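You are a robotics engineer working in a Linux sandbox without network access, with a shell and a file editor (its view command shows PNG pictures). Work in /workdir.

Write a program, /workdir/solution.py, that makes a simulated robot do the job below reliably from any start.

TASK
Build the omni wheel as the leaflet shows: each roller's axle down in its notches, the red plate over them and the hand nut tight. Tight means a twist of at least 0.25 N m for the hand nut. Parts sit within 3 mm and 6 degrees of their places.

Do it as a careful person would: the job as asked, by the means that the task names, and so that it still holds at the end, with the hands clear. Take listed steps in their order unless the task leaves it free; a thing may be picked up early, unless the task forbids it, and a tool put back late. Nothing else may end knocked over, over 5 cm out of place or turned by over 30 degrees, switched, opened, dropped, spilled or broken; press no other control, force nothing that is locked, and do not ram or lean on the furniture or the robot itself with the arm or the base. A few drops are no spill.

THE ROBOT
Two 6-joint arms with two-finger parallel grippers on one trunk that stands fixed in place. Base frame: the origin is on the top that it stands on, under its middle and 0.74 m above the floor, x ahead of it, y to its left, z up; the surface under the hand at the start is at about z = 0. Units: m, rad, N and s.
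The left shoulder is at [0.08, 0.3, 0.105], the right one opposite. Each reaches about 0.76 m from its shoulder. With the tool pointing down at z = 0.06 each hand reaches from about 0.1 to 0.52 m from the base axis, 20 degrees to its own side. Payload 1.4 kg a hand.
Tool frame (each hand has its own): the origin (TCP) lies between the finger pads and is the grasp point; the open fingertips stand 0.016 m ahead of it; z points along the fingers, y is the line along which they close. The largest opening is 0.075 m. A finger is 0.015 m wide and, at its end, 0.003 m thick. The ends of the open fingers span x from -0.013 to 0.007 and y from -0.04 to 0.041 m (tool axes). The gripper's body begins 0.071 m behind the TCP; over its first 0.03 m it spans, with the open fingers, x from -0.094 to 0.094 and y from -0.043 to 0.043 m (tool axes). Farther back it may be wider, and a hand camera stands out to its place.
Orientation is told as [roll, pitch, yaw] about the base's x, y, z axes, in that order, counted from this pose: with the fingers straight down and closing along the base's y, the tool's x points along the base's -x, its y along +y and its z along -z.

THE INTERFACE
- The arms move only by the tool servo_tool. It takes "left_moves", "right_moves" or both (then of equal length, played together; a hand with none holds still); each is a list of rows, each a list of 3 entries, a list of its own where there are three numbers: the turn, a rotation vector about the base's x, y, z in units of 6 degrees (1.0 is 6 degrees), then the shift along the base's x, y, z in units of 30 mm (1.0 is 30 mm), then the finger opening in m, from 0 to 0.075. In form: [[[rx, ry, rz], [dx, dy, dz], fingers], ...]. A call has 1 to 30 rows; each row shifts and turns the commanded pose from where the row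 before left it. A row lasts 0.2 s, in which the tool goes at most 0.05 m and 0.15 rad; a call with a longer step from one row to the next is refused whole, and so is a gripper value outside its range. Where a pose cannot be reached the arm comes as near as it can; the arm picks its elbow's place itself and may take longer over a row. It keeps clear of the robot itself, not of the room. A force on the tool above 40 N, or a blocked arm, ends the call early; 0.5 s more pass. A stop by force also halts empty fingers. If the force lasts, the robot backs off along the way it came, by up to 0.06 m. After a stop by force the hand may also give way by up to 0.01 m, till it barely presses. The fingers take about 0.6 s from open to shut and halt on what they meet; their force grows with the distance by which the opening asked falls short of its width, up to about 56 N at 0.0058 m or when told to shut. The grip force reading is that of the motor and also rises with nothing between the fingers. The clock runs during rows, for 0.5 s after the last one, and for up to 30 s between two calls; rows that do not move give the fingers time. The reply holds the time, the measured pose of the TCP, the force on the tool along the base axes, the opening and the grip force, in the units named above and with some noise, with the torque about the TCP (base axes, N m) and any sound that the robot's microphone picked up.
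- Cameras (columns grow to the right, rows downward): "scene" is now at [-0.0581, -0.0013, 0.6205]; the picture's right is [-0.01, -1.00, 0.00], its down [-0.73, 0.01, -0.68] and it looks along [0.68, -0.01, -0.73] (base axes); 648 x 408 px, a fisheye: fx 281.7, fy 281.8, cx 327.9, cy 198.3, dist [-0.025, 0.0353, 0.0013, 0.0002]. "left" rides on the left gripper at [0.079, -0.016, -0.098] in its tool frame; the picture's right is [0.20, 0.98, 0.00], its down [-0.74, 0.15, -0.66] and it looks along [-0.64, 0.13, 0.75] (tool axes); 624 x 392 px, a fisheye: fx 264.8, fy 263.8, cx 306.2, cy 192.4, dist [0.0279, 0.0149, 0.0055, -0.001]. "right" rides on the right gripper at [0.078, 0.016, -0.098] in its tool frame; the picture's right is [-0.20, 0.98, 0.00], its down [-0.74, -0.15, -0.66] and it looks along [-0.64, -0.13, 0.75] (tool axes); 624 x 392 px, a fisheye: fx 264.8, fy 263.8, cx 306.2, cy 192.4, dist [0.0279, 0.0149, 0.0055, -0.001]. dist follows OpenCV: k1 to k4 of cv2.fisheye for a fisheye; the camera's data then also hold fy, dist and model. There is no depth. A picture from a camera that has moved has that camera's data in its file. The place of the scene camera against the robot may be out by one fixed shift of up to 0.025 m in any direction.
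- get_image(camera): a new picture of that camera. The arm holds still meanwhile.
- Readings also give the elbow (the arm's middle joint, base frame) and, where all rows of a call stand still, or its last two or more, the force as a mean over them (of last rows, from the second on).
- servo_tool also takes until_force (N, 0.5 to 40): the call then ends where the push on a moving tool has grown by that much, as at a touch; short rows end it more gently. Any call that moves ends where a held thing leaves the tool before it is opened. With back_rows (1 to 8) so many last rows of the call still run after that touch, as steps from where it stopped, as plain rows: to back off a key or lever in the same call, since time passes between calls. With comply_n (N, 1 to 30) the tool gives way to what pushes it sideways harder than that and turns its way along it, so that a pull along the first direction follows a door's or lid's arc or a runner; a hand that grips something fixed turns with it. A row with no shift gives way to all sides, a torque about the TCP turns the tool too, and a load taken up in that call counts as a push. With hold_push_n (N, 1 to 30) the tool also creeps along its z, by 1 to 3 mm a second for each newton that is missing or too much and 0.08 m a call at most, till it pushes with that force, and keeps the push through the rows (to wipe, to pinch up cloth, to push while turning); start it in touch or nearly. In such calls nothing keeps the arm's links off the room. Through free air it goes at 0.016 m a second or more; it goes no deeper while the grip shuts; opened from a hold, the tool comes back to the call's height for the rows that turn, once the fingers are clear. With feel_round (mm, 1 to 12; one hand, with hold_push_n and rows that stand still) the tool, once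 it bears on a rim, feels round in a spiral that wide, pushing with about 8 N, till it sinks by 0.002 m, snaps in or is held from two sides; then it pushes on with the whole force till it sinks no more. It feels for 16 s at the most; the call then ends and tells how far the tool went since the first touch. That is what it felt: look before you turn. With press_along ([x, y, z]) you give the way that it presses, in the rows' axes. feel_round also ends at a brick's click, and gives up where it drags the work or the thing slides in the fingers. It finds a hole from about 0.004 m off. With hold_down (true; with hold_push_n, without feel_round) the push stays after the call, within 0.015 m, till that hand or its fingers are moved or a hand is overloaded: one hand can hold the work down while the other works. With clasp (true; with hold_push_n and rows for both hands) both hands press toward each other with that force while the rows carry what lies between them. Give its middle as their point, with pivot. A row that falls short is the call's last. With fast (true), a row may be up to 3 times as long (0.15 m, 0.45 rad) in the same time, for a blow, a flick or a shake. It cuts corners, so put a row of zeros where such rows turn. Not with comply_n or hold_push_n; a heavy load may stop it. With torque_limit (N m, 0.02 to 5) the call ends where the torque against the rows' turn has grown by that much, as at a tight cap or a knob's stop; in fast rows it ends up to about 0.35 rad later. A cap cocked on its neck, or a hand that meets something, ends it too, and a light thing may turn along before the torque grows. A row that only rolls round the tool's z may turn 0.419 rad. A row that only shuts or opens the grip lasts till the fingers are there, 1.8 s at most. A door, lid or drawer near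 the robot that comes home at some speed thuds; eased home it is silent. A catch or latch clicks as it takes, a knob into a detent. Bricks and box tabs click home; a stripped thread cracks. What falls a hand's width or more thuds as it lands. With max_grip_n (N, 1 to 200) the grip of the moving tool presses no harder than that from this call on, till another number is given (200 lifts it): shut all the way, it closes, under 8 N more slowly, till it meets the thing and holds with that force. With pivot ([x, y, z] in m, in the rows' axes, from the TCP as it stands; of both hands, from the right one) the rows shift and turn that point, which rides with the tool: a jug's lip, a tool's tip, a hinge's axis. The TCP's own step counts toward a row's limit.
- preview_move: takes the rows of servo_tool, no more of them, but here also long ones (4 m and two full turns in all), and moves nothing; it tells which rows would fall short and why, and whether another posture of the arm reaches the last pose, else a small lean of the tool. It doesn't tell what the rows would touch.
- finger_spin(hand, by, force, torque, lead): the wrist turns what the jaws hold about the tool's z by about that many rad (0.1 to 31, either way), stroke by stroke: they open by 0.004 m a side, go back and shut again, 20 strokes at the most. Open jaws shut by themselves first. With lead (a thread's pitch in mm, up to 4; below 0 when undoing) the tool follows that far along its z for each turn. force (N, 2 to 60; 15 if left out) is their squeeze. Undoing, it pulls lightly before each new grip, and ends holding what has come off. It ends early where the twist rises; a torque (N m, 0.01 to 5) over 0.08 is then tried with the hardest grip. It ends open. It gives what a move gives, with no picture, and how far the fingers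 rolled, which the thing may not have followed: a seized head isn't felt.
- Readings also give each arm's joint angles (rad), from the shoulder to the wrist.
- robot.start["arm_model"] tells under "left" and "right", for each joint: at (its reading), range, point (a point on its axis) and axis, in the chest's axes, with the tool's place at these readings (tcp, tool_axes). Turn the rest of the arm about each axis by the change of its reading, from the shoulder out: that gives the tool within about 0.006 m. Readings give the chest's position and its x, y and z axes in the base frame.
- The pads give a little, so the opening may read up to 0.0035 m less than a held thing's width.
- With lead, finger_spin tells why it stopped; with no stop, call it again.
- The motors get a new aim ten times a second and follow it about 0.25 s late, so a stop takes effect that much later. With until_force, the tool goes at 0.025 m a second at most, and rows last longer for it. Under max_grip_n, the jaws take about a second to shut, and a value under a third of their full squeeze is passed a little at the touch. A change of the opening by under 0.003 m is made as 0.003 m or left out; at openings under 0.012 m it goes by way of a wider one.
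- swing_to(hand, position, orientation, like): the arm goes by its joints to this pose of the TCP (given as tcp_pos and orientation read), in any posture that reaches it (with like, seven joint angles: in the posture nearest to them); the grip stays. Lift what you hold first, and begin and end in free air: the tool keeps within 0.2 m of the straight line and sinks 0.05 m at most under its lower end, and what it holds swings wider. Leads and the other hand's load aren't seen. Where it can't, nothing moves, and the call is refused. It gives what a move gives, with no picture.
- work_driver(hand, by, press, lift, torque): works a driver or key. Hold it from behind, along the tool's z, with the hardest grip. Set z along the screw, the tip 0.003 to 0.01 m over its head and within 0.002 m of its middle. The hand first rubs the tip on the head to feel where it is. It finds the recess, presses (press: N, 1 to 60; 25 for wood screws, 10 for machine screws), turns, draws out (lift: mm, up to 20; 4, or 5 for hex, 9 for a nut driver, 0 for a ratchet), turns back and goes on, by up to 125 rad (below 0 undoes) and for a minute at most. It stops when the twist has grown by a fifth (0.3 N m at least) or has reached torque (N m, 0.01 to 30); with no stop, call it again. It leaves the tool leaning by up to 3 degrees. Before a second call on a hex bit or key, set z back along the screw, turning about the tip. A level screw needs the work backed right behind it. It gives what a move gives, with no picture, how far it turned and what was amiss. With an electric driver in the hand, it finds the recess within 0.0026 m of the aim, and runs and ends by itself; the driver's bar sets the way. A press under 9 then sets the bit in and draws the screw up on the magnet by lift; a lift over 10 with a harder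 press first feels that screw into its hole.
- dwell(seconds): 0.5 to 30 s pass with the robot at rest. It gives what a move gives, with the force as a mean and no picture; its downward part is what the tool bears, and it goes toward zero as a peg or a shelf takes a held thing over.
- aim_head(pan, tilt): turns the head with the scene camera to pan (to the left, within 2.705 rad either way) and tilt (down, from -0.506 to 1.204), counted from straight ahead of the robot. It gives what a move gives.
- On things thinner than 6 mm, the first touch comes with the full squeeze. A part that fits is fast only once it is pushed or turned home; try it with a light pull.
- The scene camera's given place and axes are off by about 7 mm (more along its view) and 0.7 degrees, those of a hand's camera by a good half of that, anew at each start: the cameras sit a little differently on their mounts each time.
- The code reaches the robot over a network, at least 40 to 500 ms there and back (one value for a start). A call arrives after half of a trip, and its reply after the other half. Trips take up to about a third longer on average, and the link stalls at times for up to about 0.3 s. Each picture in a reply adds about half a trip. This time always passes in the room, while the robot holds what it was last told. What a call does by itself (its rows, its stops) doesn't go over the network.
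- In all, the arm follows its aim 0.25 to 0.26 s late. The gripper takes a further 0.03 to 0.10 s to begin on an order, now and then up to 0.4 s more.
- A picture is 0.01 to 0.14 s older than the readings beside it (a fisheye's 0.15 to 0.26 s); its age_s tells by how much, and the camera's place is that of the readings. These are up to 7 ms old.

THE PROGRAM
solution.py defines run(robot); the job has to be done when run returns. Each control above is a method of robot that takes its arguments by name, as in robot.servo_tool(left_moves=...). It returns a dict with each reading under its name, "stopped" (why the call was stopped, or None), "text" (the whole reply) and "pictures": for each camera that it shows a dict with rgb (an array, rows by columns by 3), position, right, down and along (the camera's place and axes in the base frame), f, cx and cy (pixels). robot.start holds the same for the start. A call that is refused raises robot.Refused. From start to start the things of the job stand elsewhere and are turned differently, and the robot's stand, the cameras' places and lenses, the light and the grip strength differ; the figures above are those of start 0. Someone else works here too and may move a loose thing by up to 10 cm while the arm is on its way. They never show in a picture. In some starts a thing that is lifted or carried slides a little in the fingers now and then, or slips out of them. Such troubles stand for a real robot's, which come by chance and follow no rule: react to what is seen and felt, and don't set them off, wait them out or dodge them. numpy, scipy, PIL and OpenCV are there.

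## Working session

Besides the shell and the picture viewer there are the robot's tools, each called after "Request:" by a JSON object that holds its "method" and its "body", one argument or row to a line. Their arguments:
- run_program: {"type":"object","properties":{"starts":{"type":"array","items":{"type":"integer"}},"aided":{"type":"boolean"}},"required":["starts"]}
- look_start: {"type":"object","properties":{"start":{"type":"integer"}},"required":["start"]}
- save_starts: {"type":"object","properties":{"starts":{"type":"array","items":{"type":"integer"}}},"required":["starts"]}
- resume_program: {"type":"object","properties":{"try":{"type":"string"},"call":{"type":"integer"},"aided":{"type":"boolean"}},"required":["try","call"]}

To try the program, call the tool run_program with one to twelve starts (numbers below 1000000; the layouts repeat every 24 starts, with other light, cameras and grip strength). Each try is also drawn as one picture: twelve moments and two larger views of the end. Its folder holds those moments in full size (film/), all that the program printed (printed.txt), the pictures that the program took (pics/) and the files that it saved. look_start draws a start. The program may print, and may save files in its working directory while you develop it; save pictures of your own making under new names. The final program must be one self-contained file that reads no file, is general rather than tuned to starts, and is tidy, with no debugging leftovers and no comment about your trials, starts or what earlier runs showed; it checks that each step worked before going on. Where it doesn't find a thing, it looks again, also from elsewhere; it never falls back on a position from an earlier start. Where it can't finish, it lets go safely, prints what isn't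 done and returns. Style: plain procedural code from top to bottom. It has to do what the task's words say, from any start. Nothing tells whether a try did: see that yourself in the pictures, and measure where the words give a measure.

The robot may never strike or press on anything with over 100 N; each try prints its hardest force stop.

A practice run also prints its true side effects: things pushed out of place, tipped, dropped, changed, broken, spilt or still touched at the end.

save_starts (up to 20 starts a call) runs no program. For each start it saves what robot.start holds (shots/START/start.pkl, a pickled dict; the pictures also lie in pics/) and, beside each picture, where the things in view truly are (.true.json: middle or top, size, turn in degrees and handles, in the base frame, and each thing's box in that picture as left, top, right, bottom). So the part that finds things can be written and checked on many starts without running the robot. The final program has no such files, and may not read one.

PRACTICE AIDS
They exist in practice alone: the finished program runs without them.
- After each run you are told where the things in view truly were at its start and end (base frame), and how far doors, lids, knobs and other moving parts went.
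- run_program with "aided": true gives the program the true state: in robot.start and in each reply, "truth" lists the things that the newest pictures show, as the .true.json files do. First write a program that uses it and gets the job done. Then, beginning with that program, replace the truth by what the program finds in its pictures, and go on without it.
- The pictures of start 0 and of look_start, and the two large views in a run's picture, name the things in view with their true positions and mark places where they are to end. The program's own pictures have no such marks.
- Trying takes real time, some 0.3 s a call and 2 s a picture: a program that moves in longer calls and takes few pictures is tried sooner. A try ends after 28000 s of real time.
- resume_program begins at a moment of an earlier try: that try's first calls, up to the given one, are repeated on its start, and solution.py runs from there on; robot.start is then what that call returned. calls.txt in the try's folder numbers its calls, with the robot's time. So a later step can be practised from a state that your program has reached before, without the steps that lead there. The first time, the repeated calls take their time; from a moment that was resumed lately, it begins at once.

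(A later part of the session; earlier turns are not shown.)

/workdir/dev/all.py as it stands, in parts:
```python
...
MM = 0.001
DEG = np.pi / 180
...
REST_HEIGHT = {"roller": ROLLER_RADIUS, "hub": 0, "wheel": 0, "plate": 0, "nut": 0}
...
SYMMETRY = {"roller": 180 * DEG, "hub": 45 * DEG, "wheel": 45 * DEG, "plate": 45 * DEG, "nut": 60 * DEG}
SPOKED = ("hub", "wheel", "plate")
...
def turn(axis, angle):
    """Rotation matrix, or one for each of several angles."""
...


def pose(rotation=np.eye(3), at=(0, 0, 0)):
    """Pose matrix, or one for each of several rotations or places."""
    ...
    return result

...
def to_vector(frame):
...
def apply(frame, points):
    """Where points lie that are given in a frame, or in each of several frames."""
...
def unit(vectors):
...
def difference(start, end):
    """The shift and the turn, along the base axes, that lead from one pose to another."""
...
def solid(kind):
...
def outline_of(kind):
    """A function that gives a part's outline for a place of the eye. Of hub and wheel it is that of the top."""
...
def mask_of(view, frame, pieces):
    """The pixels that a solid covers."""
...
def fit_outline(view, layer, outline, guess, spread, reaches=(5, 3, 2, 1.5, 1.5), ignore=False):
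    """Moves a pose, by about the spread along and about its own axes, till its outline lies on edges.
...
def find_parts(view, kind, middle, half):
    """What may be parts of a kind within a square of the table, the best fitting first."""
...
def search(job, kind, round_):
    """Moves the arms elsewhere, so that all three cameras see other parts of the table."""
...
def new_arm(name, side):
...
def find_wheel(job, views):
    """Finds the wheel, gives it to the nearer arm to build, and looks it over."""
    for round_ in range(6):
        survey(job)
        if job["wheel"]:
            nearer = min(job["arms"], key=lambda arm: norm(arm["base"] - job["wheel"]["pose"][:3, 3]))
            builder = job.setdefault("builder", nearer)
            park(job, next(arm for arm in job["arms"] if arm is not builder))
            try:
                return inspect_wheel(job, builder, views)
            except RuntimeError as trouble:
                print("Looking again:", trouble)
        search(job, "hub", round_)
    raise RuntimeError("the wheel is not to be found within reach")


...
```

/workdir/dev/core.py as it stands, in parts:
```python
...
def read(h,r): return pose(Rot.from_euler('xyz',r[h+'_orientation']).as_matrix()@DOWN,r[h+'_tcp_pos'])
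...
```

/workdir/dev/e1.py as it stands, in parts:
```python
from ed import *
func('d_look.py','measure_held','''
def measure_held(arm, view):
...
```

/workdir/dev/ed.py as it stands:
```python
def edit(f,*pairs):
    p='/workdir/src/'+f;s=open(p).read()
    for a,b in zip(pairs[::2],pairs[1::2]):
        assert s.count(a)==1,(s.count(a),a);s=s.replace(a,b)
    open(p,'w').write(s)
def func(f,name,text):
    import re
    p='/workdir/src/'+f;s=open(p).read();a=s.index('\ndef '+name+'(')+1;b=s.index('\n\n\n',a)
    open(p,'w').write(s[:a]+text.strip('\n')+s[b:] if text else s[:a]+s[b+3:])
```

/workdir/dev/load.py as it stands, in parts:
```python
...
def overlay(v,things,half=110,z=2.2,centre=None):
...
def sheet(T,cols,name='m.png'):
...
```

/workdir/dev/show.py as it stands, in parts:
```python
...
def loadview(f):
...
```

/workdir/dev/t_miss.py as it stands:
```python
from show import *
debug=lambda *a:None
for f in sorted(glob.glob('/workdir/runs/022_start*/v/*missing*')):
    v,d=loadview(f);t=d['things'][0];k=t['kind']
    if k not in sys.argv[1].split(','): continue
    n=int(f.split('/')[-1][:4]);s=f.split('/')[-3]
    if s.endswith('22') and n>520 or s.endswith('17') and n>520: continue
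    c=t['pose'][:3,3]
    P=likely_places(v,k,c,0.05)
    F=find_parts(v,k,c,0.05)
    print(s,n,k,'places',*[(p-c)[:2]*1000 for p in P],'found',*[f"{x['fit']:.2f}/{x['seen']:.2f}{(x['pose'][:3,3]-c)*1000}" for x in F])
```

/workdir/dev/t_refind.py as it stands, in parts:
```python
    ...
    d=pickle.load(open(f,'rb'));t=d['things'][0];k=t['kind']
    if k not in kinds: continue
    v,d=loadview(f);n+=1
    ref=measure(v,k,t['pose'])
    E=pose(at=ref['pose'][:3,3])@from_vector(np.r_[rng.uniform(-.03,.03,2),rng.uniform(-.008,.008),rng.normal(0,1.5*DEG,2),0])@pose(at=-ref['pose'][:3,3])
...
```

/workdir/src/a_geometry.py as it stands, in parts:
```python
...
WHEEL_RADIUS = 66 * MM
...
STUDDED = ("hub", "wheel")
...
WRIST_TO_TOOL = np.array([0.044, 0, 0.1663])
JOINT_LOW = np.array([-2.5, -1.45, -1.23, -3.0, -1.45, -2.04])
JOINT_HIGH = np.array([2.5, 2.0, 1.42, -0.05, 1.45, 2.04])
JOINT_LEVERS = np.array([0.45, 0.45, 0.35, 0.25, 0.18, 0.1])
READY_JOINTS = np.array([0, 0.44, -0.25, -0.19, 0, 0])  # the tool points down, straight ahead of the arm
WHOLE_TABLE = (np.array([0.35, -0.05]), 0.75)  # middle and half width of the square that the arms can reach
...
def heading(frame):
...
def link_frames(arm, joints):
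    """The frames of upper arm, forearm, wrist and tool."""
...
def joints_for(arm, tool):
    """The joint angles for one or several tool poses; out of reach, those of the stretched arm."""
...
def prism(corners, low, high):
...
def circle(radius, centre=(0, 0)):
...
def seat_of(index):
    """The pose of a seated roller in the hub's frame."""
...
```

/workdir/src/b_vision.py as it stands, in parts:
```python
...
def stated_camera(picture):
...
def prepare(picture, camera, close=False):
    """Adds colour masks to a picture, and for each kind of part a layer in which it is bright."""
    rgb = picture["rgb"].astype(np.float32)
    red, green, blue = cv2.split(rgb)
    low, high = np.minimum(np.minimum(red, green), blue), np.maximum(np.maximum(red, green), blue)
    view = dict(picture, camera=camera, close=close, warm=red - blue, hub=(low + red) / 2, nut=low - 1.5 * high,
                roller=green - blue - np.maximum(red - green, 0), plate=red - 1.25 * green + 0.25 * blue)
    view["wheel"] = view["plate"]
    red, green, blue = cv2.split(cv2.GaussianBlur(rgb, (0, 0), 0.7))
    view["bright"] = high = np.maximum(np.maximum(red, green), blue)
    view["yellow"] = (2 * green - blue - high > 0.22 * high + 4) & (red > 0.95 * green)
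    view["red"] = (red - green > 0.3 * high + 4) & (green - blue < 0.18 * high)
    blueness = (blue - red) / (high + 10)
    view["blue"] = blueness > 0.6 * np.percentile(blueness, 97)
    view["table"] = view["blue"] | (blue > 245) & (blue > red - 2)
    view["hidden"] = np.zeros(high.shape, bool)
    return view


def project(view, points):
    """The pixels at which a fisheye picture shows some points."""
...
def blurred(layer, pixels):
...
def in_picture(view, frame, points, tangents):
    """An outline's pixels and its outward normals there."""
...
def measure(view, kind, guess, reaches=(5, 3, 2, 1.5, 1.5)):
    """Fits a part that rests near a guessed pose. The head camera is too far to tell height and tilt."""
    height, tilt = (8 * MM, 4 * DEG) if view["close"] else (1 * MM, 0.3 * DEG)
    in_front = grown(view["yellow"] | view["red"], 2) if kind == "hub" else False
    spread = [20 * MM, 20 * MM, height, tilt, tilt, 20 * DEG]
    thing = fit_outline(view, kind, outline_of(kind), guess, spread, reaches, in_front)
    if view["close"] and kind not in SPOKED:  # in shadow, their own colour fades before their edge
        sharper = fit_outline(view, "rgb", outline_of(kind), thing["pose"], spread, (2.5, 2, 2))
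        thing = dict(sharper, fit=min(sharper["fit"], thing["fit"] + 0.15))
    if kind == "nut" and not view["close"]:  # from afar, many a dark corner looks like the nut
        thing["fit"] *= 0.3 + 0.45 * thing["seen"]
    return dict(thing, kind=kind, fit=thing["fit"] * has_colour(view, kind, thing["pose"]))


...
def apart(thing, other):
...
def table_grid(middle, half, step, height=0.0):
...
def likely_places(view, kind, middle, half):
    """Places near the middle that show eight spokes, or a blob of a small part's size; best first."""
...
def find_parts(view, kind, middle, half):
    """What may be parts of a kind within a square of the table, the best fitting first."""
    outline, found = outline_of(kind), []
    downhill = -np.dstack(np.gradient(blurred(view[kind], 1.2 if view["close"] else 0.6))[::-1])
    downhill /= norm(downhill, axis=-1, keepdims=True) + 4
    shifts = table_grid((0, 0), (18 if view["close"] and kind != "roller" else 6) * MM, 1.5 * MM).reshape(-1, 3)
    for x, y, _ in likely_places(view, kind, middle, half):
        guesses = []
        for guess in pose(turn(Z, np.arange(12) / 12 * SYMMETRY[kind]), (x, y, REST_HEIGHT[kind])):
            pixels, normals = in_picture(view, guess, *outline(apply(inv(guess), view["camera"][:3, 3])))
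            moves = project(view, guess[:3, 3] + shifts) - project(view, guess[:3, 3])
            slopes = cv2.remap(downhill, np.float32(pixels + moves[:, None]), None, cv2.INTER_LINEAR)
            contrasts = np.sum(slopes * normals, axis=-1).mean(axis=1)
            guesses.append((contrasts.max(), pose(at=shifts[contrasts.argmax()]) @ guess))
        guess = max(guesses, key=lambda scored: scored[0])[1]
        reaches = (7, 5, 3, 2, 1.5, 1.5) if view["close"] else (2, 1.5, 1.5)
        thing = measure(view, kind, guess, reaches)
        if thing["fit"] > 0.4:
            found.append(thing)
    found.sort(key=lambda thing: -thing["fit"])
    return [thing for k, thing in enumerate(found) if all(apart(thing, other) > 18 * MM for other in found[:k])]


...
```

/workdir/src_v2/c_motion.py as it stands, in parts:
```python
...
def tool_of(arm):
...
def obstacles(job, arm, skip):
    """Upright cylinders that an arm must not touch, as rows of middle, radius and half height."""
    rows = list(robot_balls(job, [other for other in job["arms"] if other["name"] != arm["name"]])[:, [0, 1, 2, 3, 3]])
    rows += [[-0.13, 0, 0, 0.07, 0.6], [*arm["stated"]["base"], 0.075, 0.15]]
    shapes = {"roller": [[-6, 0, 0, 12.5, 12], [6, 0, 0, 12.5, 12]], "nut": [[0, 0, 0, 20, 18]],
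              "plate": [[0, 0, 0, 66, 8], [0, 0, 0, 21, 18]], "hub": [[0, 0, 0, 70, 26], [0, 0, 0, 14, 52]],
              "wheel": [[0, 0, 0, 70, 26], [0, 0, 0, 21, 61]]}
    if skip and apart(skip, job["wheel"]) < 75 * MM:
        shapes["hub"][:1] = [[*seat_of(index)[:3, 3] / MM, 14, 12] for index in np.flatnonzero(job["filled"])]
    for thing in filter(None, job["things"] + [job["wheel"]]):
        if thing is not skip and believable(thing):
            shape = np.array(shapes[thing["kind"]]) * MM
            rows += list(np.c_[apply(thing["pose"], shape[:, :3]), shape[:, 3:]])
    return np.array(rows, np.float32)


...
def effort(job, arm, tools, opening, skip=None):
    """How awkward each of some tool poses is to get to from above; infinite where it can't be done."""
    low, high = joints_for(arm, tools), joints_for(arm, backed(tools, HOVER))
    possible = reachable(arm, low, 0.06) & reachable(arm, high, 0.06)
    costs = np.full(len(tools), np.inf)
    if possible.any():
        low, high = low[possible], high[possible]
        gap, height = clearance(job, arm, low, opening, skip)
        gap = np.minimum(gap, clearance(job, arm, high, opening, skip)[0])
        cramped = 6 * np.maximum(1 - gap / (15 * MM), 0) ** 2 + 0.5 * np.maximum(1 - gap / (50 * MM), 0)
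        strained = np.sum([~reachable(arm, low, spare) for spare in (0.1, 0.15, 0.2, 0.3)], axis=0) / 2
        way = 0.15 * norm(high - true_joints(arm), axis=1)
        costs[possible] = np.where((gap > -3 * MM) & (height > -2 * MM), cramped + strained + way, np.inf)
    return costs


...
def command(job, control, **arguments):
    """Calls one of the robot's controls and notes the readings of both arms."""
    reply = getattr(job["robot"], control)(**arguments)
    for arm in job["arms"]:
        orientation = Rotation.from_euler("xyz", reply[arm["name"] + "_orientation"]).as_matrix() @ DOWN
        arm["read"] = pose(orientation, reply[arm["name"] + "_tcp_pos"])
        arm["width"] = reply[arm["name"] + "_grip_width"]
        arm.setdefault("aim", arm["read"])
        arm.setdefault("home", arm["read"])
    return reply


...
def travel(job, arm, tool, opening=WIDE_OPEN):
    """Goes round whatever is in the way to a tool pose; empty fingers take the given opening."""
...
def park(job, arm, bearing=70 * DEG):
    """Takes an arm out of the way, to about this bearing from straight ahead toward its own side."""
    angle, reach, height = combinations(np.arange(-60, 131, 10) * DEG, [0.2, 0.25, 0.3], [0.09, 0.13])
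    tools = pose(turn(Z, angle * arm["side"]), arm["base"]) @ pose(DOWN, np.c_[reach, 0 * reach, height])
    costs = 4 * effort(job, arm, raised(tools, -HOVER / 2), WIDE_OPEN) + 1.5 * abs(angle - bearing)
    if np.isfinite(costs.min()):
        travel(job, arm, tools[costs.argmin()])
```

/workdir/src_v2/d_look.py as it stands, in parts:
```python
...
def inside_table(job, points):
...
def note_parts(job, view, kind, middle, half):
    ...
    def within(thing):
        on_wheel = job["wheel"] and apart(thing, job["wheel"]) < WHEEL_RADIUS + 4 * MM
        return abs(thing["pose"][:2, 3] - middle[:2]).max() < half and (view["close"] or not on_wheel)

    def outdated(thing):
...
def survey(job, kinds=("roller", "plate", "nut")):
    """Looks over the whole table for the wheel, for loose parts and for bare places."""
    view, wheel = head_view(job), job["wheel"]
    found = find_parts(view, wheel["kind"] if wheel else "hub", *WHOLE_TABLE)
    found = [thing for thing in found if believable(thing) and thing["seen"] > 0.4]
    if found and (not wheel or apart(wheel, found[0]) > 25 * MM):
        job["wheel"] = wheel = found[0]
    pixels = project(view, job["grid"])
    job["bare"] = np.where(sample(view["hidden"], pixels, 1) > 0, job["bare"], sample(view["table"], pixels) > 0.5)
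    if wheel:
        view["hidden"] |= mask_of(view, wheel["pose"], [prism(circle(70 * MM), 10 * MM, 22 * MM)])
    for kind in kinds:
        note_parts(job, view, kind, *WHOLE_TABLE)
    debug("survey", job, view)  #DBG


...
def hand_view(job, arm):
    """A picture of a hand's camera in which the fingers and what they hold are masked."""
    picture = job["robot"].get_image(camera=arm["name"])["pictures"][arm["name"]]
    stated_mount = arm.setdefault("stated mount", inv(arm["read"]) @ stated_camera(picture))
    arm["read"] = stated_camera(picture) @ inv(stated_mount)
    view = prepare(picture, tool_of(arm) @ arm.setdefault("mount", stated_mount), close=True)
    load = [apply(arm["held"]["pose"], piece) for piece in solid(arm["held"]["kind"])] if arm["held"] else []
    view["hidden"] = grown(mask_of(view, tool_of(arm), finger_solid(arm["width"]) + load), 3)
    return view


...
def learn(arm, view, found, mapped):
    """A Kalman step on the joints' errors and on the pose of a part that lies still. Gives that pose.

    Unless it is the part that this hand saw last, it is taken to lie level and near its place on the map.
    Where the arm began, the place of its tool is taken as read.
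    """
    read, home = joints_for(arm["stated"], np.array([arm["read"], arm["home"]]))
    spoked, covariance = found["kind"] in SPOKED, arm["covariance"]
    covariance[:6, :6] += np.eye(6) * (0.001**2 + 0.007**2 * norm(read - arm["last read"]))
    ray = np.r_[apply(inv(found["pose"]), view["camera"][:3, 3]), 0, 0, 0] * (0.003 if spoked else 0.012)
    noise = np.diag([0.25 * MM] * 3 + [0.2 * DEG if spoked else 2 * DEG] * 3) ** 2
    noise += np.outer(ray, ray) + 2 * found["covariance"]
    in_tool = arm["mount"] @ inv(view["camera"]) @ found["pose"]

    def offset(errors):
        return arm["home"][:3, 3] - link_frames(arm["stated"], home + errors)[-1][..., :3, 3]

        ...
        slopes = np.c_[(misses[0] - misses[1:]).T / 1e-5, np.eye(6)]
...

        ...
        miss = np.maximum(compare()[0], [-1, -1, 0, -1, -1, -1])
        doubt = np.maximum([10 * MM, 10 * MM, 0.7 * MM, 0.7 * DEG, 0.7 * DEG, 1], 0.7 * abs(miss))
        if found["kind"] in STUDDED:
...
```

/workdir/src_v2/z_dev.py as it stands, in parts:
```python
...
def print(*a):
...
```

```bash
cd /workdir/dev; sed -i 's/    if k not in kinds: continue/    if k not in kinds or len(sys.argv)>4 and unit(d["camera"][:3,3]-t["pose"][:3,3])[2]>.6: continue/' t_refind.py; python t_refind.py '0[12]*' roller 60 g | tail -1; python - <<'E'
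from ed import *
edit('b_vision.py','''    shifts = table_grid((0, 0), (18 if view["close"] and kind != "roller" else 6) * MM, 1.5 * MM).reshape(-1, 3)''','''    shifts = table_grid((0, 0), (18 if view["close"] else 6) * MM, 1.5 * MM).reshape(-1, 3)''',
'''        thing = measure(view, kind, guess, reaches)
''','''        thing = measure(view, kind, guess, reaches)
        if view["close"] and 0.25 < thing["fit"] < 0.8:
            thing = measure(view, kind, thing["pose"], reaches)
''')
E
python t_refind.py '0[12]*' roller 60 g | tail -12 | cut -c1-150;  python t_miss.py roller
```

```text
9 of 40 0.16253920197486876
022s22:0165_l roller 0.65 seen 1.00 None [46.6 15.7] []
022s5:0280_l roller 0.92 seen 1.00 None [40.3  1.3] [ 50.3 101.3] []
019s22:0241_l roller 0.88 seen 1.00 None [53.5 19. ] [np.float64(0.7)]
022s17:0318_l roller 0.71 seen 1.00 None [-6.7 -1.1] [np.float64(0.99)]
022s22:0171_l roller 0.91 seen 1.00 None [92.1 37. ] [np.float64(0.68)]
5 of 40 0.16298786401748658
022_start17 272 roller places [-24. -72.] found 0.54/0.96[-25.4 -61.9   5.9]
022_start17 307 roller places [  4. -72.] found 0.93/1.00[-22.5 -24.2  13.1]
022_start17 360 roller places [-28. -72.] found 0.57/1.00[-26.  -53.7   8.2]
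```

```bash
cd /workdir/dev; cat > t_v.py <<'E'
from show import *
T=[]
for a in sys.argv[1:]:
    r,n=a.split(':');f=glob.glob(f'/workdir/runs/{r.replace("s","_start")}/v/{int(n):04d}_[lm]*')[0];v,d=loadview(f);t=d['things'][0]
    F=find_parts(v,t['kind'],t['pose'][:3,3],.05)[:1] if 'miss' in f else [measure(v,t['kind'],t['pose'])]
    tr=min([x for x in d['truth'] if x['name'].endswith(t['kind'])],key=lambda x:norm(x['centre']-t['pose'][:3,3]))
    print(a,F[0]['fit'],to_vector(F[0]['pose'])*np.r_[[1000]*3,[1/DEG]*3],tr['centre'],tr['yaw']);T.append(overlay(v,F,40,4))
    v['rgb']=np.uint8(np.clip(v[t['kind']]*1.5+80,0,255))[...,None].repeat(3,2);T.append(overlay(v,F,40,4))
sheet(T,4)
E
python t_v.py 022s17:272 022s17:360 022s22:165 022s17:318
```

```text
022s17:272 0.5354166666666667 [ 548.9 -638.7   17.4  -12.     4.6  156.1] [0.564, -0.567, 0.012] -91.0
022s17:360 0.5710526315789474 [ 548.5 -631.    19.6  -11.5   -1.7  157.3] [0.564, -0.567, 0.012] -91.0
022s22:165 0.6477272727272727 [314.  263.8  21.9  -2.9   8.1  26.6] [0.317, 0.267, 0.012] -154.0
022s17:318 0.7065217391304348 [ 679.  -463.    16.5   -2.2   13.6    7. ] [0.679, -0.448, 0.012] -165.0
```

View /workdir/dev/m.png

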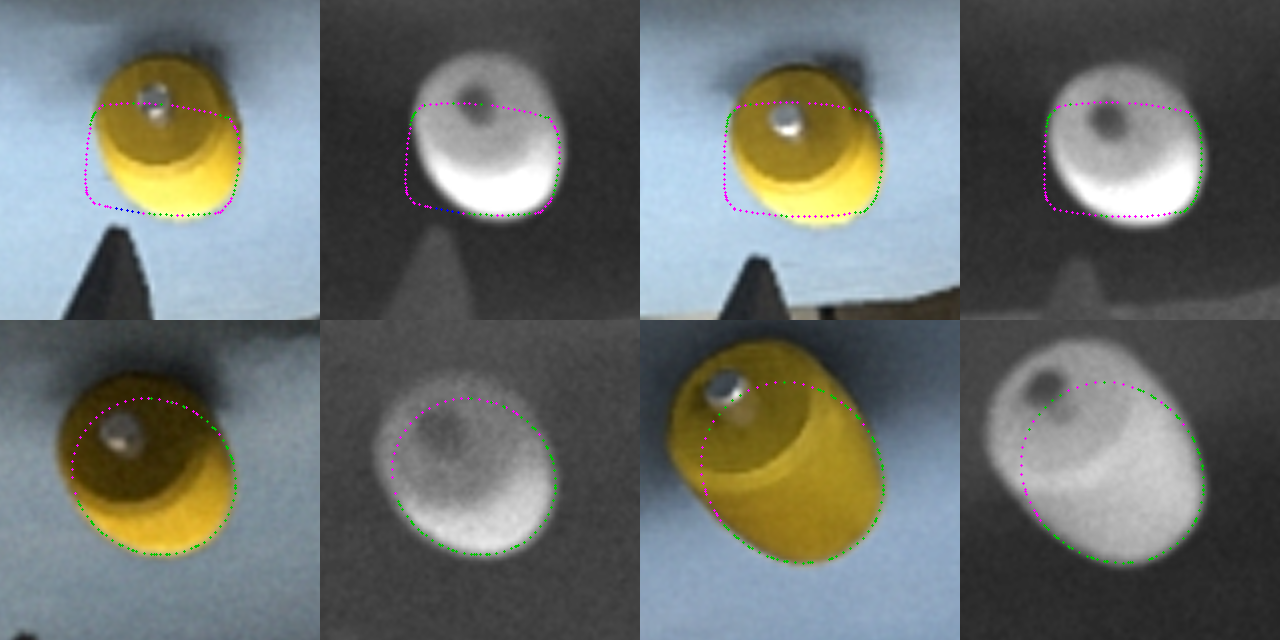

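```bash
cd /workdir/dev; python - <<'E'
from ed import *
func('b_vision.py','find_parts','''
def find_parts(view, kind, middle, half):
    """What may be parts of a kind within a square of the table, the best fitting first."""
    outline, eye, found = outline_of(kind), view["camera"][:3, 3], []
    downhill = -np.dstack(np.gradient(blurred(view[kind], 1.2 if view["close"] else 0.6))[::-1])
    downhill /= norm(downhill, axis=-1, keepdims=True) + 4
    shifts = table_grid((0, 0), (18 if view["close"] else 6) * MM, 1.5 * MM).reshape(-1, 3)
    for x, y, _ in likely_places(view, kind, middle, half):
        place, guesses = np.array([x, y, REST_HEIGHT[kind]]), []
        rises = np.outer([-6, 0, 7, 15] if view["close"] else [0], eye - place) * MM / (eye - place)[2]
        for turned in pose(turn(Z, np.arange(12) / 12 * SYMMETRY[kind]), place):
            edges = outline(apply(inv(turned), eye))
            for guess in pose(at=rises) @ turned:
                pixels, normals = in_picture(view, guess, *edges)
                moves = project(view, guess[:3, 3] + shifts) - project(view, guess[:3, 3])
                slopes = cv2.remap(downhill, np.float32(pixels + moves[:, None]), None, cv2.INTER_LINEAR)
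                contrasts = slopes.reshape(len(shifts), -1) @ normals.ravel() / len(normals)
                guesses.append((contrasts.max(), pose(at=shifts[contrasts.argmax()]) @ guess))
        reaches = (7, 5, 3, 2, 1.5, 1.5) if view["close"] else (2, 1.5, 1.5)
        thing = measure(view, kind, max(guesses, key=lambda scored: scored[0])[1], reaches)
        if view["close"] and 0.25 < thing["fit"] < 0.8:
            thing = measure(view, kind, thing["pose"], reaches)
        if thing["fit"] > 0.4:
            found.append(thing)
    found.sort(key=lambda thing: -thing["fit"])
    return [thing for k, thing in enumerate(found) if all(apart(thing, other) > 18 * MM for other in found[:k])]
''')
E
sed -i "s/    ref=measure(v,k,t\['pose'\])/    ref=measure(v,k,t['pose'])\n    if ref['fit']<.75 and k!='plate': n-=1;continue/" t_refind.py
python t_refind.py '0[12]*' roller 60 g | tail -12 | cut -c1-150;  python t_miss.py roller; python t_refind.py '0[12]*' roller 100 | tail -4 | cut -c1-150;  python t_refind.py '0[12]*' hub,plate,wheel,nut 60 | tail -4 | cut -c1-150
```

```text
022s5:0280_l roller 0.92 seen 1.00 None [82.8  0.3] [ 50.8 100.3] []
019s22:0241_l roller 0.88 seen 1.00 None [24.1  9.2] [np.float64(0.76)]
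022s22:0169_l roller 0.96 seen 1.00 None [48.3 17.3] [np.float64(0.73)]
022s22:0171_l roller 0.91 seen 1.00 None [62.1 23.6] [np.float64(0.69)]
4 of 37 0.21270920779253985
022_start17 272 roller places [-24. -72.] found 0.93/1.00[-15.7 -14.6  16.8]
022_start17 307 roller places [  4. -72.] found 0.92/1.00[-22.6 -24.1  13.2]
022_start17 360 roller places [-28. -72.] found 0.91/1.00[-16.4 -12.   16.6]
0 of 100 0.22777482271194457
0 of 60 0.8125710328420003
```

```bash
cd /workdir/dev; cat > t_glare.py <<'E'
from show import *
import collections
rng=np.random.default_rng(0)
fs=sorted(glob.glob('/workdir/runs/0[12]*/v/*learn*')+glob.glob('/workdir/runs/022_start7/v/*missing*'));R=collections.defaultdict(list);cnt=collections.Counter();C=collections.defaultdict(list)
rng.shuffle(fs)
for f in fs:
    d=pickle.load(open(f,'rb'));t=d['things'][0];k=t['kind'];key=(k,f.split('/')[-3][4:],'miss' in f)
    if k not in SPOKED or cnt[key]>=5: continue
    cnt[key]+=1;v,d=loadview(f);r,g,b=cv2.split(np.float32(v['rgb']));low=v['rgb'].min(2).astype('f4')
    ins=mask_of(v,t['pose'],solid(k))&~v['hidden'];h=v['bright']
    C[key].append([v['red'][ins].mean(),((r-g>.1*h+4)&(g-b<.18*h))[ins].mean(),((r-2*g+b>.06*h+4))[ins].mean()])
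    if k=='hub': continue
    o=[]
    for w in (0,.2,.35,.5):
        v[k]=r-1.25*g+.25*b+w*low
        o.append(fit_outline(v,k,outline_of(k),t['pose'],[20*MM,20*MM,8*MM,4*DEG,4*DEG,20*DEG],(9,7,5,3,2,1.5,1.5))['fit'])
    R[key].append(o)
np.set_printoptions(precision=2)
for k in sorted(C): print(k,np.min(R[k],0) if R[k] else '',(np.max if k[0]=='hub' else np.min)(C[k],0))
E
python t_glare.py
```

```text
('hub', 'start0', False)  [0.   0.01 0.  ]
('hub', 'start11', False)  [0. 0. 0.]
('hub', 'start12', False)  [0. 0. 0.]
('hub', 'start13', False)  [0. 0. 0.]
('hub', 'start17', False)  [0. 0. 0.]
('hub', 'start18', False)  [0. 0. 0.]
('hub', 'start2', False)  [0. 0. 0.]
('hub', 'start20', False)  [0. 0. 0.]
('hub', 'start21', False)  [0. 0. 0.]
('hub', 'start22', False)  [0. 0. 0.]
('hub', 'start5', False)  [0. 0. 0.]
('hub', 'start7', False)  [0.   0.03 0.  ]
('plate', 'start0', False) [0.75 0.62 0.57 0.53] [0.93 0.97 0.97]
('plate', 'start11', False) [0.76 0.72 0.68 0.65] [0.92 0.97 0.98]
('plate', 'start12', False) [0.78 0.71 0.65 0.64] [0.91 0.95 0.98]
('plate', 'start13', False) [0.7  0.44 0.43 0.46] [0.87 0.89 0.92]
('plate', 'start18', False) [0.7  0.66 0.64 0.54] [0.87 0.89 0.92]
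('plate', 'start2', False) [0.83 0.76 0.62 0.56] [0.91 0.96 0.98]
('plate', 'start20', False) [0.81 0.78 0.72 0.68] [0.91 0.95 0.97]
('plate', 'start22', False) [0.77 0.73 0.67 0.63] [0.92 0.95 0.97]
('plate', 'start5', False) [0.82 0.75 0.63 0.58] [0.92 0.96 0.97]
('plate', 'start7', False) [0.88 0.83 0.74 0.65] [0.89 0.96 0.97]
('wheel', 'start0', False) [0.95 0.95 0.93 0.91] [0.7  0.76 0.78]
('wheel', 'start11', False) [0.97 0.97 0.96 0.95] [0.69 0.73 0.75]
('wheel', 'start12', False) [0.96 0.99 0.98 0.99] [0.68 0.91 0.93]
('wheel', 'start18', False) [0.99 0.99 0.96 0.94] [0.7  0.75 0.77]
('wheel', 'start2', False) [0.99 0.99 0.94 0.94] [0.62 0.74 0.76]
('wheel', 'start20', False) [1.   1.   0.99 0.98] [0.88 0.9  0.92]
('wheel', 'start5', False) [0.97 0.97 0.95 0.93] [0.67 0.76 0.77]
('wheel', 'start7', False) [0.72 0.84 0.86 0.91] [0.46 0.76 0.78]
('wheel', 'start7', True) [0.6  0.66 0.69 0.74] [0.21 0.52 0.55]
```

```bash
cd /workdir/dev; python - <<'E'
s=open('t_glare.py').read()
s=s.replace('''    for w in (0,.2,.35,.5):
        v[k]=r-1.25*g+.25*b+w*low
''','''    hi=v['rgb'].max(2).astype('f4');p=r-1.25*g+.25*b
    for L in (p,200*p/(hi+30),200*(p+.2*low)/(hi+30),100*np.tanh(p/(hi+30)*2),100*np.tanh(p/(hi+30)*2)+.15*low,200*p/(hi+30)+.25*low,v['rgb']):
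        v[k]=L
''').replace("if k not in SPOKED or","if k not in ('plate','wheel') or")
open('t_glare.py','w').write(s)
E
python t_glare.py | cut -d']' -f1
```

```text
('plate', 'start0', False) [0.75 0.87 0.87 0.79 0.8  0.89 0.84
('plate', 'start11', False) [0.76 0.85 0.8  0.77 0.73 0.82 0.86
('plate', 'start12', False) [0.78 0.82 0.79 0.69 0.62 0.81 0.94
('plate', 'start13', False) [0.7  0.62 0.63 0.59 0.61 0.65 0.69
('plate', 'start18', False) [0.7  0.7  0.71 0.65 0.66 0.72 0.75
('plate', 'start2', False) [0.83 0.88 0.89 0.85 0.83 0.86 0.88
('plate', 'start20', False) [0.81 0.83 0.82 0.74 0.72 0.81 0.91
('plate', 'start22', False) [0.77 0.8  0.81 0.71 0.71 0.8  0.86
('plate', 'start5', False) [0.82 0.85 0.85 0.76 0.74 0.84 0.89
('plate', 'start7', False) [0.88 0.8  0.78 0.67 0.65 0.78 0.92
('wheel', 'start0', False) [0.95 0.57 0.63 0.55 0.59 0.66 0.94
('wheel', 'start11', False) [0.97 0.63 0.65 0.58 0.6  0.64 0.89
('wheel', 'start12', False) [0.96 0.71 0.68 0.69 0.65 0.72 0.94
('wheel', 'start18', False) [0.99 0.7  0.7  0.65 0.67 0.72 0.92
('wheel', 'start2', False) [0.99 0.76 0.72 0.74 0.73 0.74 0.93
('wheel', 'start20', False) [1.   0.78 0.77 0.76 0.77 0.77 0.93
('wheel', 'start5', False) [0.97 0.74 0.77 0.71 0.7  0.8  0.93
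('wheel', 'start7', False) [0.72 0.64 0.64 0.65 0.69 0.7  0.89
('wheel', 'start7', True) [0.6  0.62 0.62 0.62 0.65 0.69 0.81
```

```bash
cd /workdir/dev; cat > t_bias.py <<'E'
from show import *
import collections
R=collections.defaultdict(list)
for f in sorted(glob.glob('/workdir/runs/022*/v/*learn*')+glob.glob('/workdir/runs/022*/v/*held*')):
    d=pickle.load(open(f,'rb'));t=d['things'][0];k=t['kind'];key=(k,'held' in f,f.split('/')[-3][4:])
    if k not in ('plate','wheel') or len(R[key])>=5: continue
    v,d=loadview(f);sp=[20*MM,20*MM,8*MM,4*DEG,4*DEG,20*DEG]
    a=fit_outline(v,k,outline_of(k),t['pose'],sp);b=fit_outline(v,'rgb',outline_of(k),a['pose'],sp,(2.5,2,2))
    sh,r=difference(a['pose'],b['pose']);ray=unit((a['pose']-v['camera'])[:3,3])
    R[key].append([a['fit'],b['fit'],sh@ray/MM,norm(np.cross(sh,ray))/MM,norm(r)/DEG])
np.set_printoptions(precision=2)
for k in sorted(R):
    if R[k]: print(k,np.mean(R[k],0))
E
python t_bias.py
```

```text
('plate', False, 'start0') [0.79 0.83 0.44 0.14 0.2 ]
('plate', False, 'start11') [0.91 0.95 0.25 0.12 0.06]
('plate', False, 'start2') [0.9  0.94 0.08 0.09 0.08]
('plate', False, 'start22') [0.83 0.89 0.36 0.09 0.11]
('plate', False, 'start5') [0.89 0.93 0.12 0.07 0.04]
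('plate', False, 'start7') [0.9  0.94 0.32 0.07 0.15]
('plate', True, 'start0') [ 0.82  0.85 -0.07  0.04  0.15]
('plate', True, 'start11') [0.84 0.83 0.05 0.1  0.11]
('plate', True, 'start2') [ 0.85  0.9  -0.17  0.06  0.06]
('plate', True, 'start22') [0.83 0.83 0.11 0.02 0.21]
('plate', True, 'start5') [0.89 0.88 0.01 0.03 0.12]
('plate', True, 'start7') [0.88 0.88 0.15 0.03 0.15]
('wheel', False, 'start0') [0.98 0.91 0.25 0.07 0.3 ]
('wheel', False, 'start11') [1.   0.91 0.17 0.1  0.31]
('wheel', False, 'start2') [1.   0.92 0.36 0.09 0.13]
('wheel', False, 'start5') [1.   0.92 0.14 0.03 0.19]
('wheel', False, 'start7') [0.83 0.88 0.85 0.09 1.01]
```

```bash
cd /workdir/dev; ./L 022_start5 470 508 'lag\|learn\|survey' 150;  ./L 022_start0 586 592 'lag\|learn\|survey' 150
```

```text
[470] > servo r 8 [1.3 1. 1.6] t 925.7 [ 308.1 -274.6 52.6] F [1.4, 1.9, 21.7] Tz 0.09 w 0.0349 
[471] > servo r 8 [1.6 0.7 1.3] t 928.0 [ 309.5 -273.9 53. ] F [0.8, 2.1, 21.1] Tz 0.12 w 0.0347 
[472] > servo r 8 [1.7 0.4 0.6] t 930.2 [ 311.3 -272.8 53.4] F [1.5, 0.1, 21.8] Tz 0.1 w 0.0347 
[473] > servo r 8 [1.8 0. 1.3] t 932.5 [ 313. -272.5 53.5] F [0.8, -0.5, 20.1] Tz 0.02 w 0.0347 
[474] > servo r 8 [ 1.7 -0.4 -0.7] t 934.7 [ 315.1 -272.9 53.8] F [1.4, -0.5, 21.8] Tz 0.08 w 0.0349 
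[475] > servo r 8 [ 1.5 -0.7 1.1] t 937.0 [ 316.7 -272.7 53.9] F [-0.6, -1.5, 21.5] Tz 0.08 w 0.0349 
[476] > servo r 8 [ 1.2 -1. 0.6] t 939.2 [ 318.3 -273.8 54. ] F [-0.1, -1.4, 21.1] Tz 0.08 w 0.0349 
[477] > servo r 8 [ 0.8 -1.2 0. ] t 941.4 [ 319.4 -274.3 53.6] F [-5.4, -3.2, 19.8] Tz 0.06 w 0.0349 
[477] ## Setback: a pose is out of the right arm's reach
[478] > servo r 2 [0. 0. 0.] t 942.5 [ 323.8 -276.7 53.1] F [-3.2, -3.8, 18.8] Tz 0.17 w 0.0487 
[479] > servo r 14 [ 1. -0.8 83.6] t 946.1 [ 320.4 -276.3 109.9] F [-0.5, -0.2, -0.7] Tz -0.02 w 0.0487 
[481] > servo l 4 [-0.2 0.2 -1.1] t 949.1 [ 16.2 545.8 90.3] F [-1.0, -0.7, 0.2] Tz -0.01 w 0.075 
[482] > servo r 7 [ -2.9 -42.8 -15. ] t 951.2 [ 316.2 -318.2 98.3] F [-1.8, 1.4, -0.5] Tz -0.01 w 0.0748 
[484] > servo r 30 [-26.3 70.5 4.4] t 958.2 [ 292.3 -248.7 101.7] F [2.8, 0.6, 1.6] Tz -0.04 w 0.0748 
[485] > servo r 14 [-14.7 17.9 -10.2] t 961.7 [ 277. -230.8 92.4] F [-0.1, -0.1, -0.6] Tz -0.01 w 0.0748 
[486] nut 0.96 [-0.2 0. 31.3 -0.1 -0.3 -0.6] ([0.312, -0.277, 0.044], 72.0, 0) ([0.312, -0.277, 0.026], 162.0, 0)
[486] MARK screw 1245
[487] > servo r 30 [80.8 18.7 85.3] t 969.0 [ 355.1 -212.6 174.5] F [-1.9, 1.3, -3.6] Tz -0.03 w 0.0538 
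[488] > servo r 19 [-38.8 -64.5 -82.6] t 973.5 [ 318.9 -277.3 95.6] F [-1.1, 1.7, 0.4] Tz 0.01 w 0.0538 
[489] nut 0.79 [-0. -0.1 34.2 0.1 -0.1 59.3] ([0.312, -0.277, 0.044], 72.0, 0) ([0.312, -0.277, 0.026], 162.0, 0)
[490] > servo r 30 [-12.1 -1.3 -39.4] t 980.5 [ 306.2 -278.1 55. ] F [-4.4, -1.8, -2.0] Tz -0.03 w 0.0538 
[491] > servo r 12 [ 0.2 -3. -0.8] t 983.5 [ 306.6 -281.7 54.3] F [0.4, -0.4, 0.4] Tz -0.01 w 0.0538 
[492] > servo r 2 [0. 0. 0.] t 984.8 [ 306.5 -281.7 54.4] F [0.8, 0.0, 0.1] Tz -0.04 w 0.0347 
[493] > servo r 30 [12. 5.8 1.6] t 991.4 [ 319.1 -274.8 58.2] F [5.6, -1.8, 2.6] Tz 0.2 w 0.0347 
[494] > servo r 9 [ 0.9 -1.2 -0.3] t 993.8 [ 320.6 -277.4 57.9] F [1.5, -0.4, 2.9] Tz 0.12 w 0.0347 
[495] > servo r 2 [0. 0. 0.] t 995.1 [ 320.9 -277.5 57.8] F [0.2, -1.4, 2.1] Tz 0.06 w 0.0536 
[496] nut 0.79 [ 0.2 -0. 33.5 0.2 0.2 47. ] ([0.314, -0.28, 0.044], -109.0, 0) ([0.314, -0.28, 0.026], 84.0, 0)
[497] > servo r 30 [-12. -5. -1.4] t 1002.3 [ 307.2 -281.1 53.2] F [2.5, -0.1, -0.2] Tz -0.05 w 0.0536 
[498] > servo r 8 [ 0.4 -1.4 -0.3] t 1004.6 [ 308.8 -283.8 52.6] F [0.9, -0.1, -0.9] Tz -0.06 w 0.0536 
[499] > servo r 2 [0. 0. 0.] t 1005.8 [ 308.5 -283. 52.5] F [2.6, 1.1, 0.1] Tz -0.06 w 0.0347 
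[500] > servo r 10 [ 0.3 0.1 -13.2] t 1008.5 [ 308.4 -283. 52.1] F [3.9, 0.2, 8.9] Tz -0.04 w 0.0347 
[501] > servo r 10 [ 0.3 0.1 -13.4] t 1011.1 [ 308.7 -283.2 51. ] F [6.5, 0.8, 21.2] Tz -0.04 w 0.0347 
[502] > servo r 8 [-0.4 1.3 0.5] t 1013.4 [ 305.9 -284.4 50.9] F [-1.0, -0.8, 17.5] Tz 0.35 w 0.0347 
[503] > servo r 7 [ 0.1 0.7 -6. ] t 1015.4 [ 304.3 -285.2 50.9] F [-0.5, -1.1, 22.2] Tz 0.54 w 0.0347 
[504] > servo r 10 [-0.7 -0.1 32.8] t 1018.1 [ 304.2 -284. 52.9] F [-6.1, -1.4, 0.1] Tz 0.06 w 0.0347 
[504] twists [ 0. 23. 42.] 0.12 32.23000000000001
[505] > servo r 2 [0. 0. 0.] t 1019.3 [ 306.5 -283.5 53.7] F [-2.2, 0.0, 0.0] Tz 0.07 w 0.0538 
[506] nut 0.7 [-0.1 0.1 33.4 -0.2 -0.3 35.9] ([0.31, -0.283, 0.044], -130.0, 0) ([0.31, -0.283, 0.026], 74.0, 0)
[507] > servo r 11 [-2.8 -2.4 55. ] t 1022.6 [ 303.2 -283.7 107. ] F [0.3, -0.2, -1.3] Tz 0.0 w 0.0538 
[507] ## The wheel is built; the nut took 0.42 N m.

[586] > servo r 8 [-0.5 1.2 0. ] t 1248.3 [ 157.8 -109.5 60. ] F [-0.2, 1.2, 20.8] Tz 0.08 w 0.0348 
[587] > servo r 8 [-0.2 1.3 -0. ] t 1250.5 [ 158. -108.4 59.8] F [-0.7, -0.5, 21.5] Tz 0.09 w 0.0349 
[588] > servo r 8 [0.1 1.3 0.7] t 1252.7 [ 157.8 -107. 59.7] F [2.4, 0.8, 21.2] Tz 0.12 w 0.0349 
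[589] > servo r 8 [0.4 1.2 0.3] t 1254.9 [ 158. -105.8 59.6] F [2.2, -0.9, 20.7] Tz 0.06 w 0.0349 
[590] > servo r 8 [ 0.6 1. -0.3] t 1257.0 [ 158.3 -104.9 59.5] F [1.2, -1.4, 21.0] Tz 0.1 w 0.0349 
[591] > servo r 8 [ 0.8 0.8 -0. ] t 1259.2 [ 159.1 -104.2 58.6] F [1.6, -4.2, 20.9] Tz 0.12 w 0.0349 
[591] ## Setback: a pose is out of the right arm's reach
[592] > servo r 2 [0. 0. 0.] t 1260.8 [ 159.4 -104.4 60. ] F [1.0, 0.2, -0.3] Tz 0.0 w 0.049 
```

```bash
cd /workdir/dev; cat > t_lag.py <<'E'
import re,glob,sys,numpy as np
np.set_printoptions(precision=1,suppress=True,linewidth=200)
for f in sorted(glob.glob(f'/workdir/runs/{sys.argv[1]}/dbg.txt')):
    L=open(f).read().split('\n');o=[]
    for i,l in enumerate(L):
        m=re.search(r'servo . 2 \[0. 0. 0.\].* w ([\d.]+)',l)
        if m and 'lag' in L[i-1]:
            w0=float(re.search(r' w ([\d.]+)',L[i-2])[1])
            if w0-float(m[1])>.006 and not .053<w0<.0541: o.append(float(re.search(r'lag \[(.*?)\]',L[i-1])[1].split()[2]))
    print(f.split('/')[-2],np.array(o))
E
python t_lag.py '022*'
```

```text
022_start0 [1.4 1.7 1.6 2.  3.1 0.8 1.9 0.9 0.3 3.9 4.  2.2 4.5]
022_start11 [ 0.7  1.8  1.9  2.1  2.3  2.5  3.1  3.2  4.4 -0.7  5.6  4.1]
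022_start17 [ 2.8  4.2  3.2 10.6  3.1  3.8 10.6 11.5  8.7  4.3  2.6  1.1  2.9]
022_start2 [ 2.5  2.4  2.1  0.4  1.9  3.2  2.5  1.9  1.2 -1.6  5.2  3.7]
022_start22 [ 2.   1.9  3.7  2.3  1.4 -1.8  2.3  1.6  3.9  1.9 -0.1  3.6 -0.1  3.1  5.   2.6]
022_start5 [2.5 2.1 3.  2.2 1.9 2.8 3.9 3.4 1.8 1.8 1.9 1.6 2.1 2.5 2.2]
022_start7 [2.3 1.9 1.3 2.6 2.4 3.2 4.8 3.7 3.2 1.8 1.8 2.6]
```

```bash
cd /workdir/dev; python - <<'E'
from ed import *
edit('a_geometry.py',
'READY_JOINTS = np.array([0, 0.44, -0.25, -0.19, 0, 0])  # the tool points down, straight ahead of the arm','READY_JOINTS = np.array([0, 0.44, -0.265, -0.175, 0, 0])  # the tool points down, straight ahead of the arm',
'[-2.5, -1.45, -1.23, -3.0,','[-2.5, -1.45, -1.1, -3.0,')
edit('b_vision.py',
'    view["wheel"] = view["plate"]\n','    view["wheel"] = view["plate"] + 0.2 * low\n',
'(red - green > 0.3 * high + 4) & (green - blue < 0.18 * high)','(red - green > 0.12 * high + 6) & (red - 2 * green + blue > 0.06 * high + 6)',
'''    if view["close"] and kind not in SPOKED:  # in shadow, their own colour fades before their edge
        sharper = fit_outline(view, "rgb", outline_of(kind), thing["pose"], spread, (2.5, 2, 2))
        thing = dict(sharper, fit=min(sharper["fit"], thing["fit"] + 0.15))''',
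'''    if view["close"] and kind != "hub" and (kind not in SPOKED or thing["fit"] < 0.9):
        # In shadow and in glare, a part's own colour fades before its edge does.
        sharper = fit_outline(view, "rgb", outline_of(kind), thing["pose"], spread, (2.5, 2, 2))
        thing = dict(sharper, fit=min(sharper["fit"], thing["fit"] + 0.15))''',
'np.outer([-6, 0, 7, 15] if','np.outer([-6, 0, 7, 15, 24, 33] if')
edit('c_motion.py',
'''    if skip and apart(skip, job["wheel"]) < 75 * MM:
        shapes["hub"][:1] = [[*seat_of(index)[:3, 3] / MM, 14, 12] for index in np.flatnonzero(job["filled"])]
''','''    if skip and apart(skip, job["wheel"]) < 0.1:
        shapes["hub"][:1] = [[*seat_of(index)[:3, 3] / MM, 14, 12] for index in np.flatnonzero(job["filled"])]
        shapes["hub"] += [[*middle, 0, 6, 16] for middle in circle(55)[3::6]] + [[0, 0, 0, 31, 16]]
''',
'''        way = 0.15''','''        strained += 10 * np.maximum(-0.7 - np.minimum(low, high)[:, 2], 0)  # a stretched arm sways
        way = 0.15''',
'''    if np.isfinite(costs.min()):
        travel(job, arm, tools[costs.argmin()])
''','''    for choice in np.argsort(costs)[:np.isfinite(costs).sum():4][:5]:
        try:
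            return travel(job, arm, tools[choice])
        except RuntimeError as trouble:
            print("Parking elsewhere:", trouble)
''')
edit('d_look.py',
'''        on_wheel = job["wheel"] and apart(thing, job["wheel"]) < WHEEL_RADIUS + 4 * MM
        return abs(thing["pose"][:2, 3] - middle[:2]).max() < half and (view["close"] or not on_wheel)
''','''        place = thing["pose"][:3, 3]
        by_wheel = not view["close"] and job["wheel"] and apart(thing, job["wheel"]) < WHEEL_RADIUS + 14 * MM
        return abs(place[:2] - middle[:2]).max() < half and inside_table(job, place) > -10 * MM and not by_wheel
''',
'''        job["wheel"] = wheel = found[0]
''','''        job["wheel"] = found[0]
''',
'''    if wheel:
        view["hidden"] |= mask_of(view, wheel["pose"], [prism(circle(70 * MM), 10 * MM, 22 * MM)])
''','''    if job["wheel"]:
        rim = prism(circle(70 * MM), 10 * MM, 22 * MM)
        view["hidden"] |= mask_of(view, (found + [job["wheel"]])[0]["pose"], [rim])
''',
'''    picture = job["robot"].get_image(camera=arm["name"])["pictures"][arm["name"]]
    stated_mount = arm.setdefault("stated mount", inv(arm["read"]) @ stated_camera(picture))
    arm["read"] = stated_camera(picture) @ inv(stated_mount)
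''','''    for _ in range(5):
        picture = job["robot"].get_image(camera=arm["name"])["pictures"][arm["name"]]
        stated_mount = arm.setdefault("stated mount", inv(arm["read"]) @ stated_camera(picture))
        before, arm["read"] = arm["read"], stated_camera(picture) @ inv(stated_mount)
        if norm(difference(before, arm["read"])[0]) < 1.7 * MM:
            break
''','''A picture of a hand's camera in which the fingers and what they hold are masked.''','''A picture of a hand's camera, once it is still, in which the fingers and what they hold are masked.''',
'''    Where the arm began, the place of its tool is taken as read.''','''    In the arm's ready posture, the place of its tool is taken as read.''',
'''    read, home = joints_for(arm["stated"], np.array([arm["read"], arm["home"]]))
''','''    read, ready = joints_for(arm["stated"], arm["read"]), link_frames(arm["stated"], READY_JOINTS)[-1]
''','''arm["home"][:3, 3] - link_frames(arm["stated"], home + errors)[-1][..., :3, 3]''','''(ready - link_frames(arm["stated"], READY_JOINTS + errors)[-1])[..., :3, 3]''',
'''        doubt = np.maximum([10 * MM, 10 * MM,''','''        doubt = np.maximum([4 * MM, 4 * MM,''')
edit('c_motion.py','''        arm.setdefault("home", arm["read"])
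''','')
E
cat > t_rep2.py <<'E'
import load
from load import *
import sys
load.debug=lambda *a:0
for f in sorted(glob.glob('obs_022*.pkl')):
    D=[x for x in pickle.load(open(f,'rb')) if x['name']=='right' and x['true']['tilt']<99];arm=new_arm('right',-1);hub=None;E=[];M=[]
    for x in D:
        arm['read'],arm['mount']=x['read'],x['mount'];cam=tool_of(arm)@arm['mount'];m=dict(kind=x['kind'],pose=cam@x['inc'],covariance=x['cov']);c=np.array(x['true']['centre'])
        if norm(x['est'][:3,3]-c)>.045: continue
        st=x['kind'] in STUDDED
        mapped=hub if st and hub is not None and norm(hub[:2,3]-c[:2])<.025 else pose(at=c+[.002,-.002,0])
        if st and hub is not None: m['pose']=m['pose']@pose(turn(Z,round((heading(hub)-heading(m['pose']))/(45*DEG))*45*DEG))
        elif not st: m['pose']=m['pose']@pose(turn(Z,round((heading(arm['landmark'])-heading(m['pose']))/SYMMETRY[x['kind']])*SYMMETRY[x['kind']]))
        M.append(norm((m['pose']-mapped)[:2,3]))
        P=learn(arm,{'camera':cam},m,mapped)
        if st: hub=P
        E.append(norm(P[:2,3]-c[:2]))
    print(f,'err',np.percentile(E,[50,90,100])/MM,'miss',np.percentile(M,[50,90,97])/MM,arm['errors']/DEG)
E
python t_rep2.py
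```

```text
obs_022_start0.pkl err [ 6.2 14.2 16.9] miss [1.7 5.9 9.5] [ 1.1 -1.9  1.3  0.3 -1.3 -0. ]
obs_022_start11.pkl err [1.3 2.3 4.1] miss [1.1 3.7 4.5] [-0.  -0.9  0.8 -3.2  0.4  0.2]
obs_022_start17.pkl err [ 1.9  3.7 45.8] miss [ 1.2  3.9 32.5] [-1.  -0.4 -0.8  3.1  3.5  1.3]
obs_022_start2.pkl err [ 1.6  3.5 25.5] miss [ 1.5  4.9 15.3] [-0.4 -0.4  0.7  4.9 -0.2  2.4]
obs_022_start22.pkl err [ 4.2  8.7 10.7] miss [1.1 4.6 6.8] [-1.1 -1.5  0.3  0.8  4.8 -0.1]
obs_022_start5.pkl err [2.1 3.7 6.9] miss [1.3 4.9 7.1] [ 1.2 -1.2  2.4 -1.9 -3.   5. ]
obs_022_start7.pkl err [1.1 2.1 2.8] miss [1.3 3.3 5.1] [-0.2 -1.7  4.7 -5.5 -2.6 -0. ]
```

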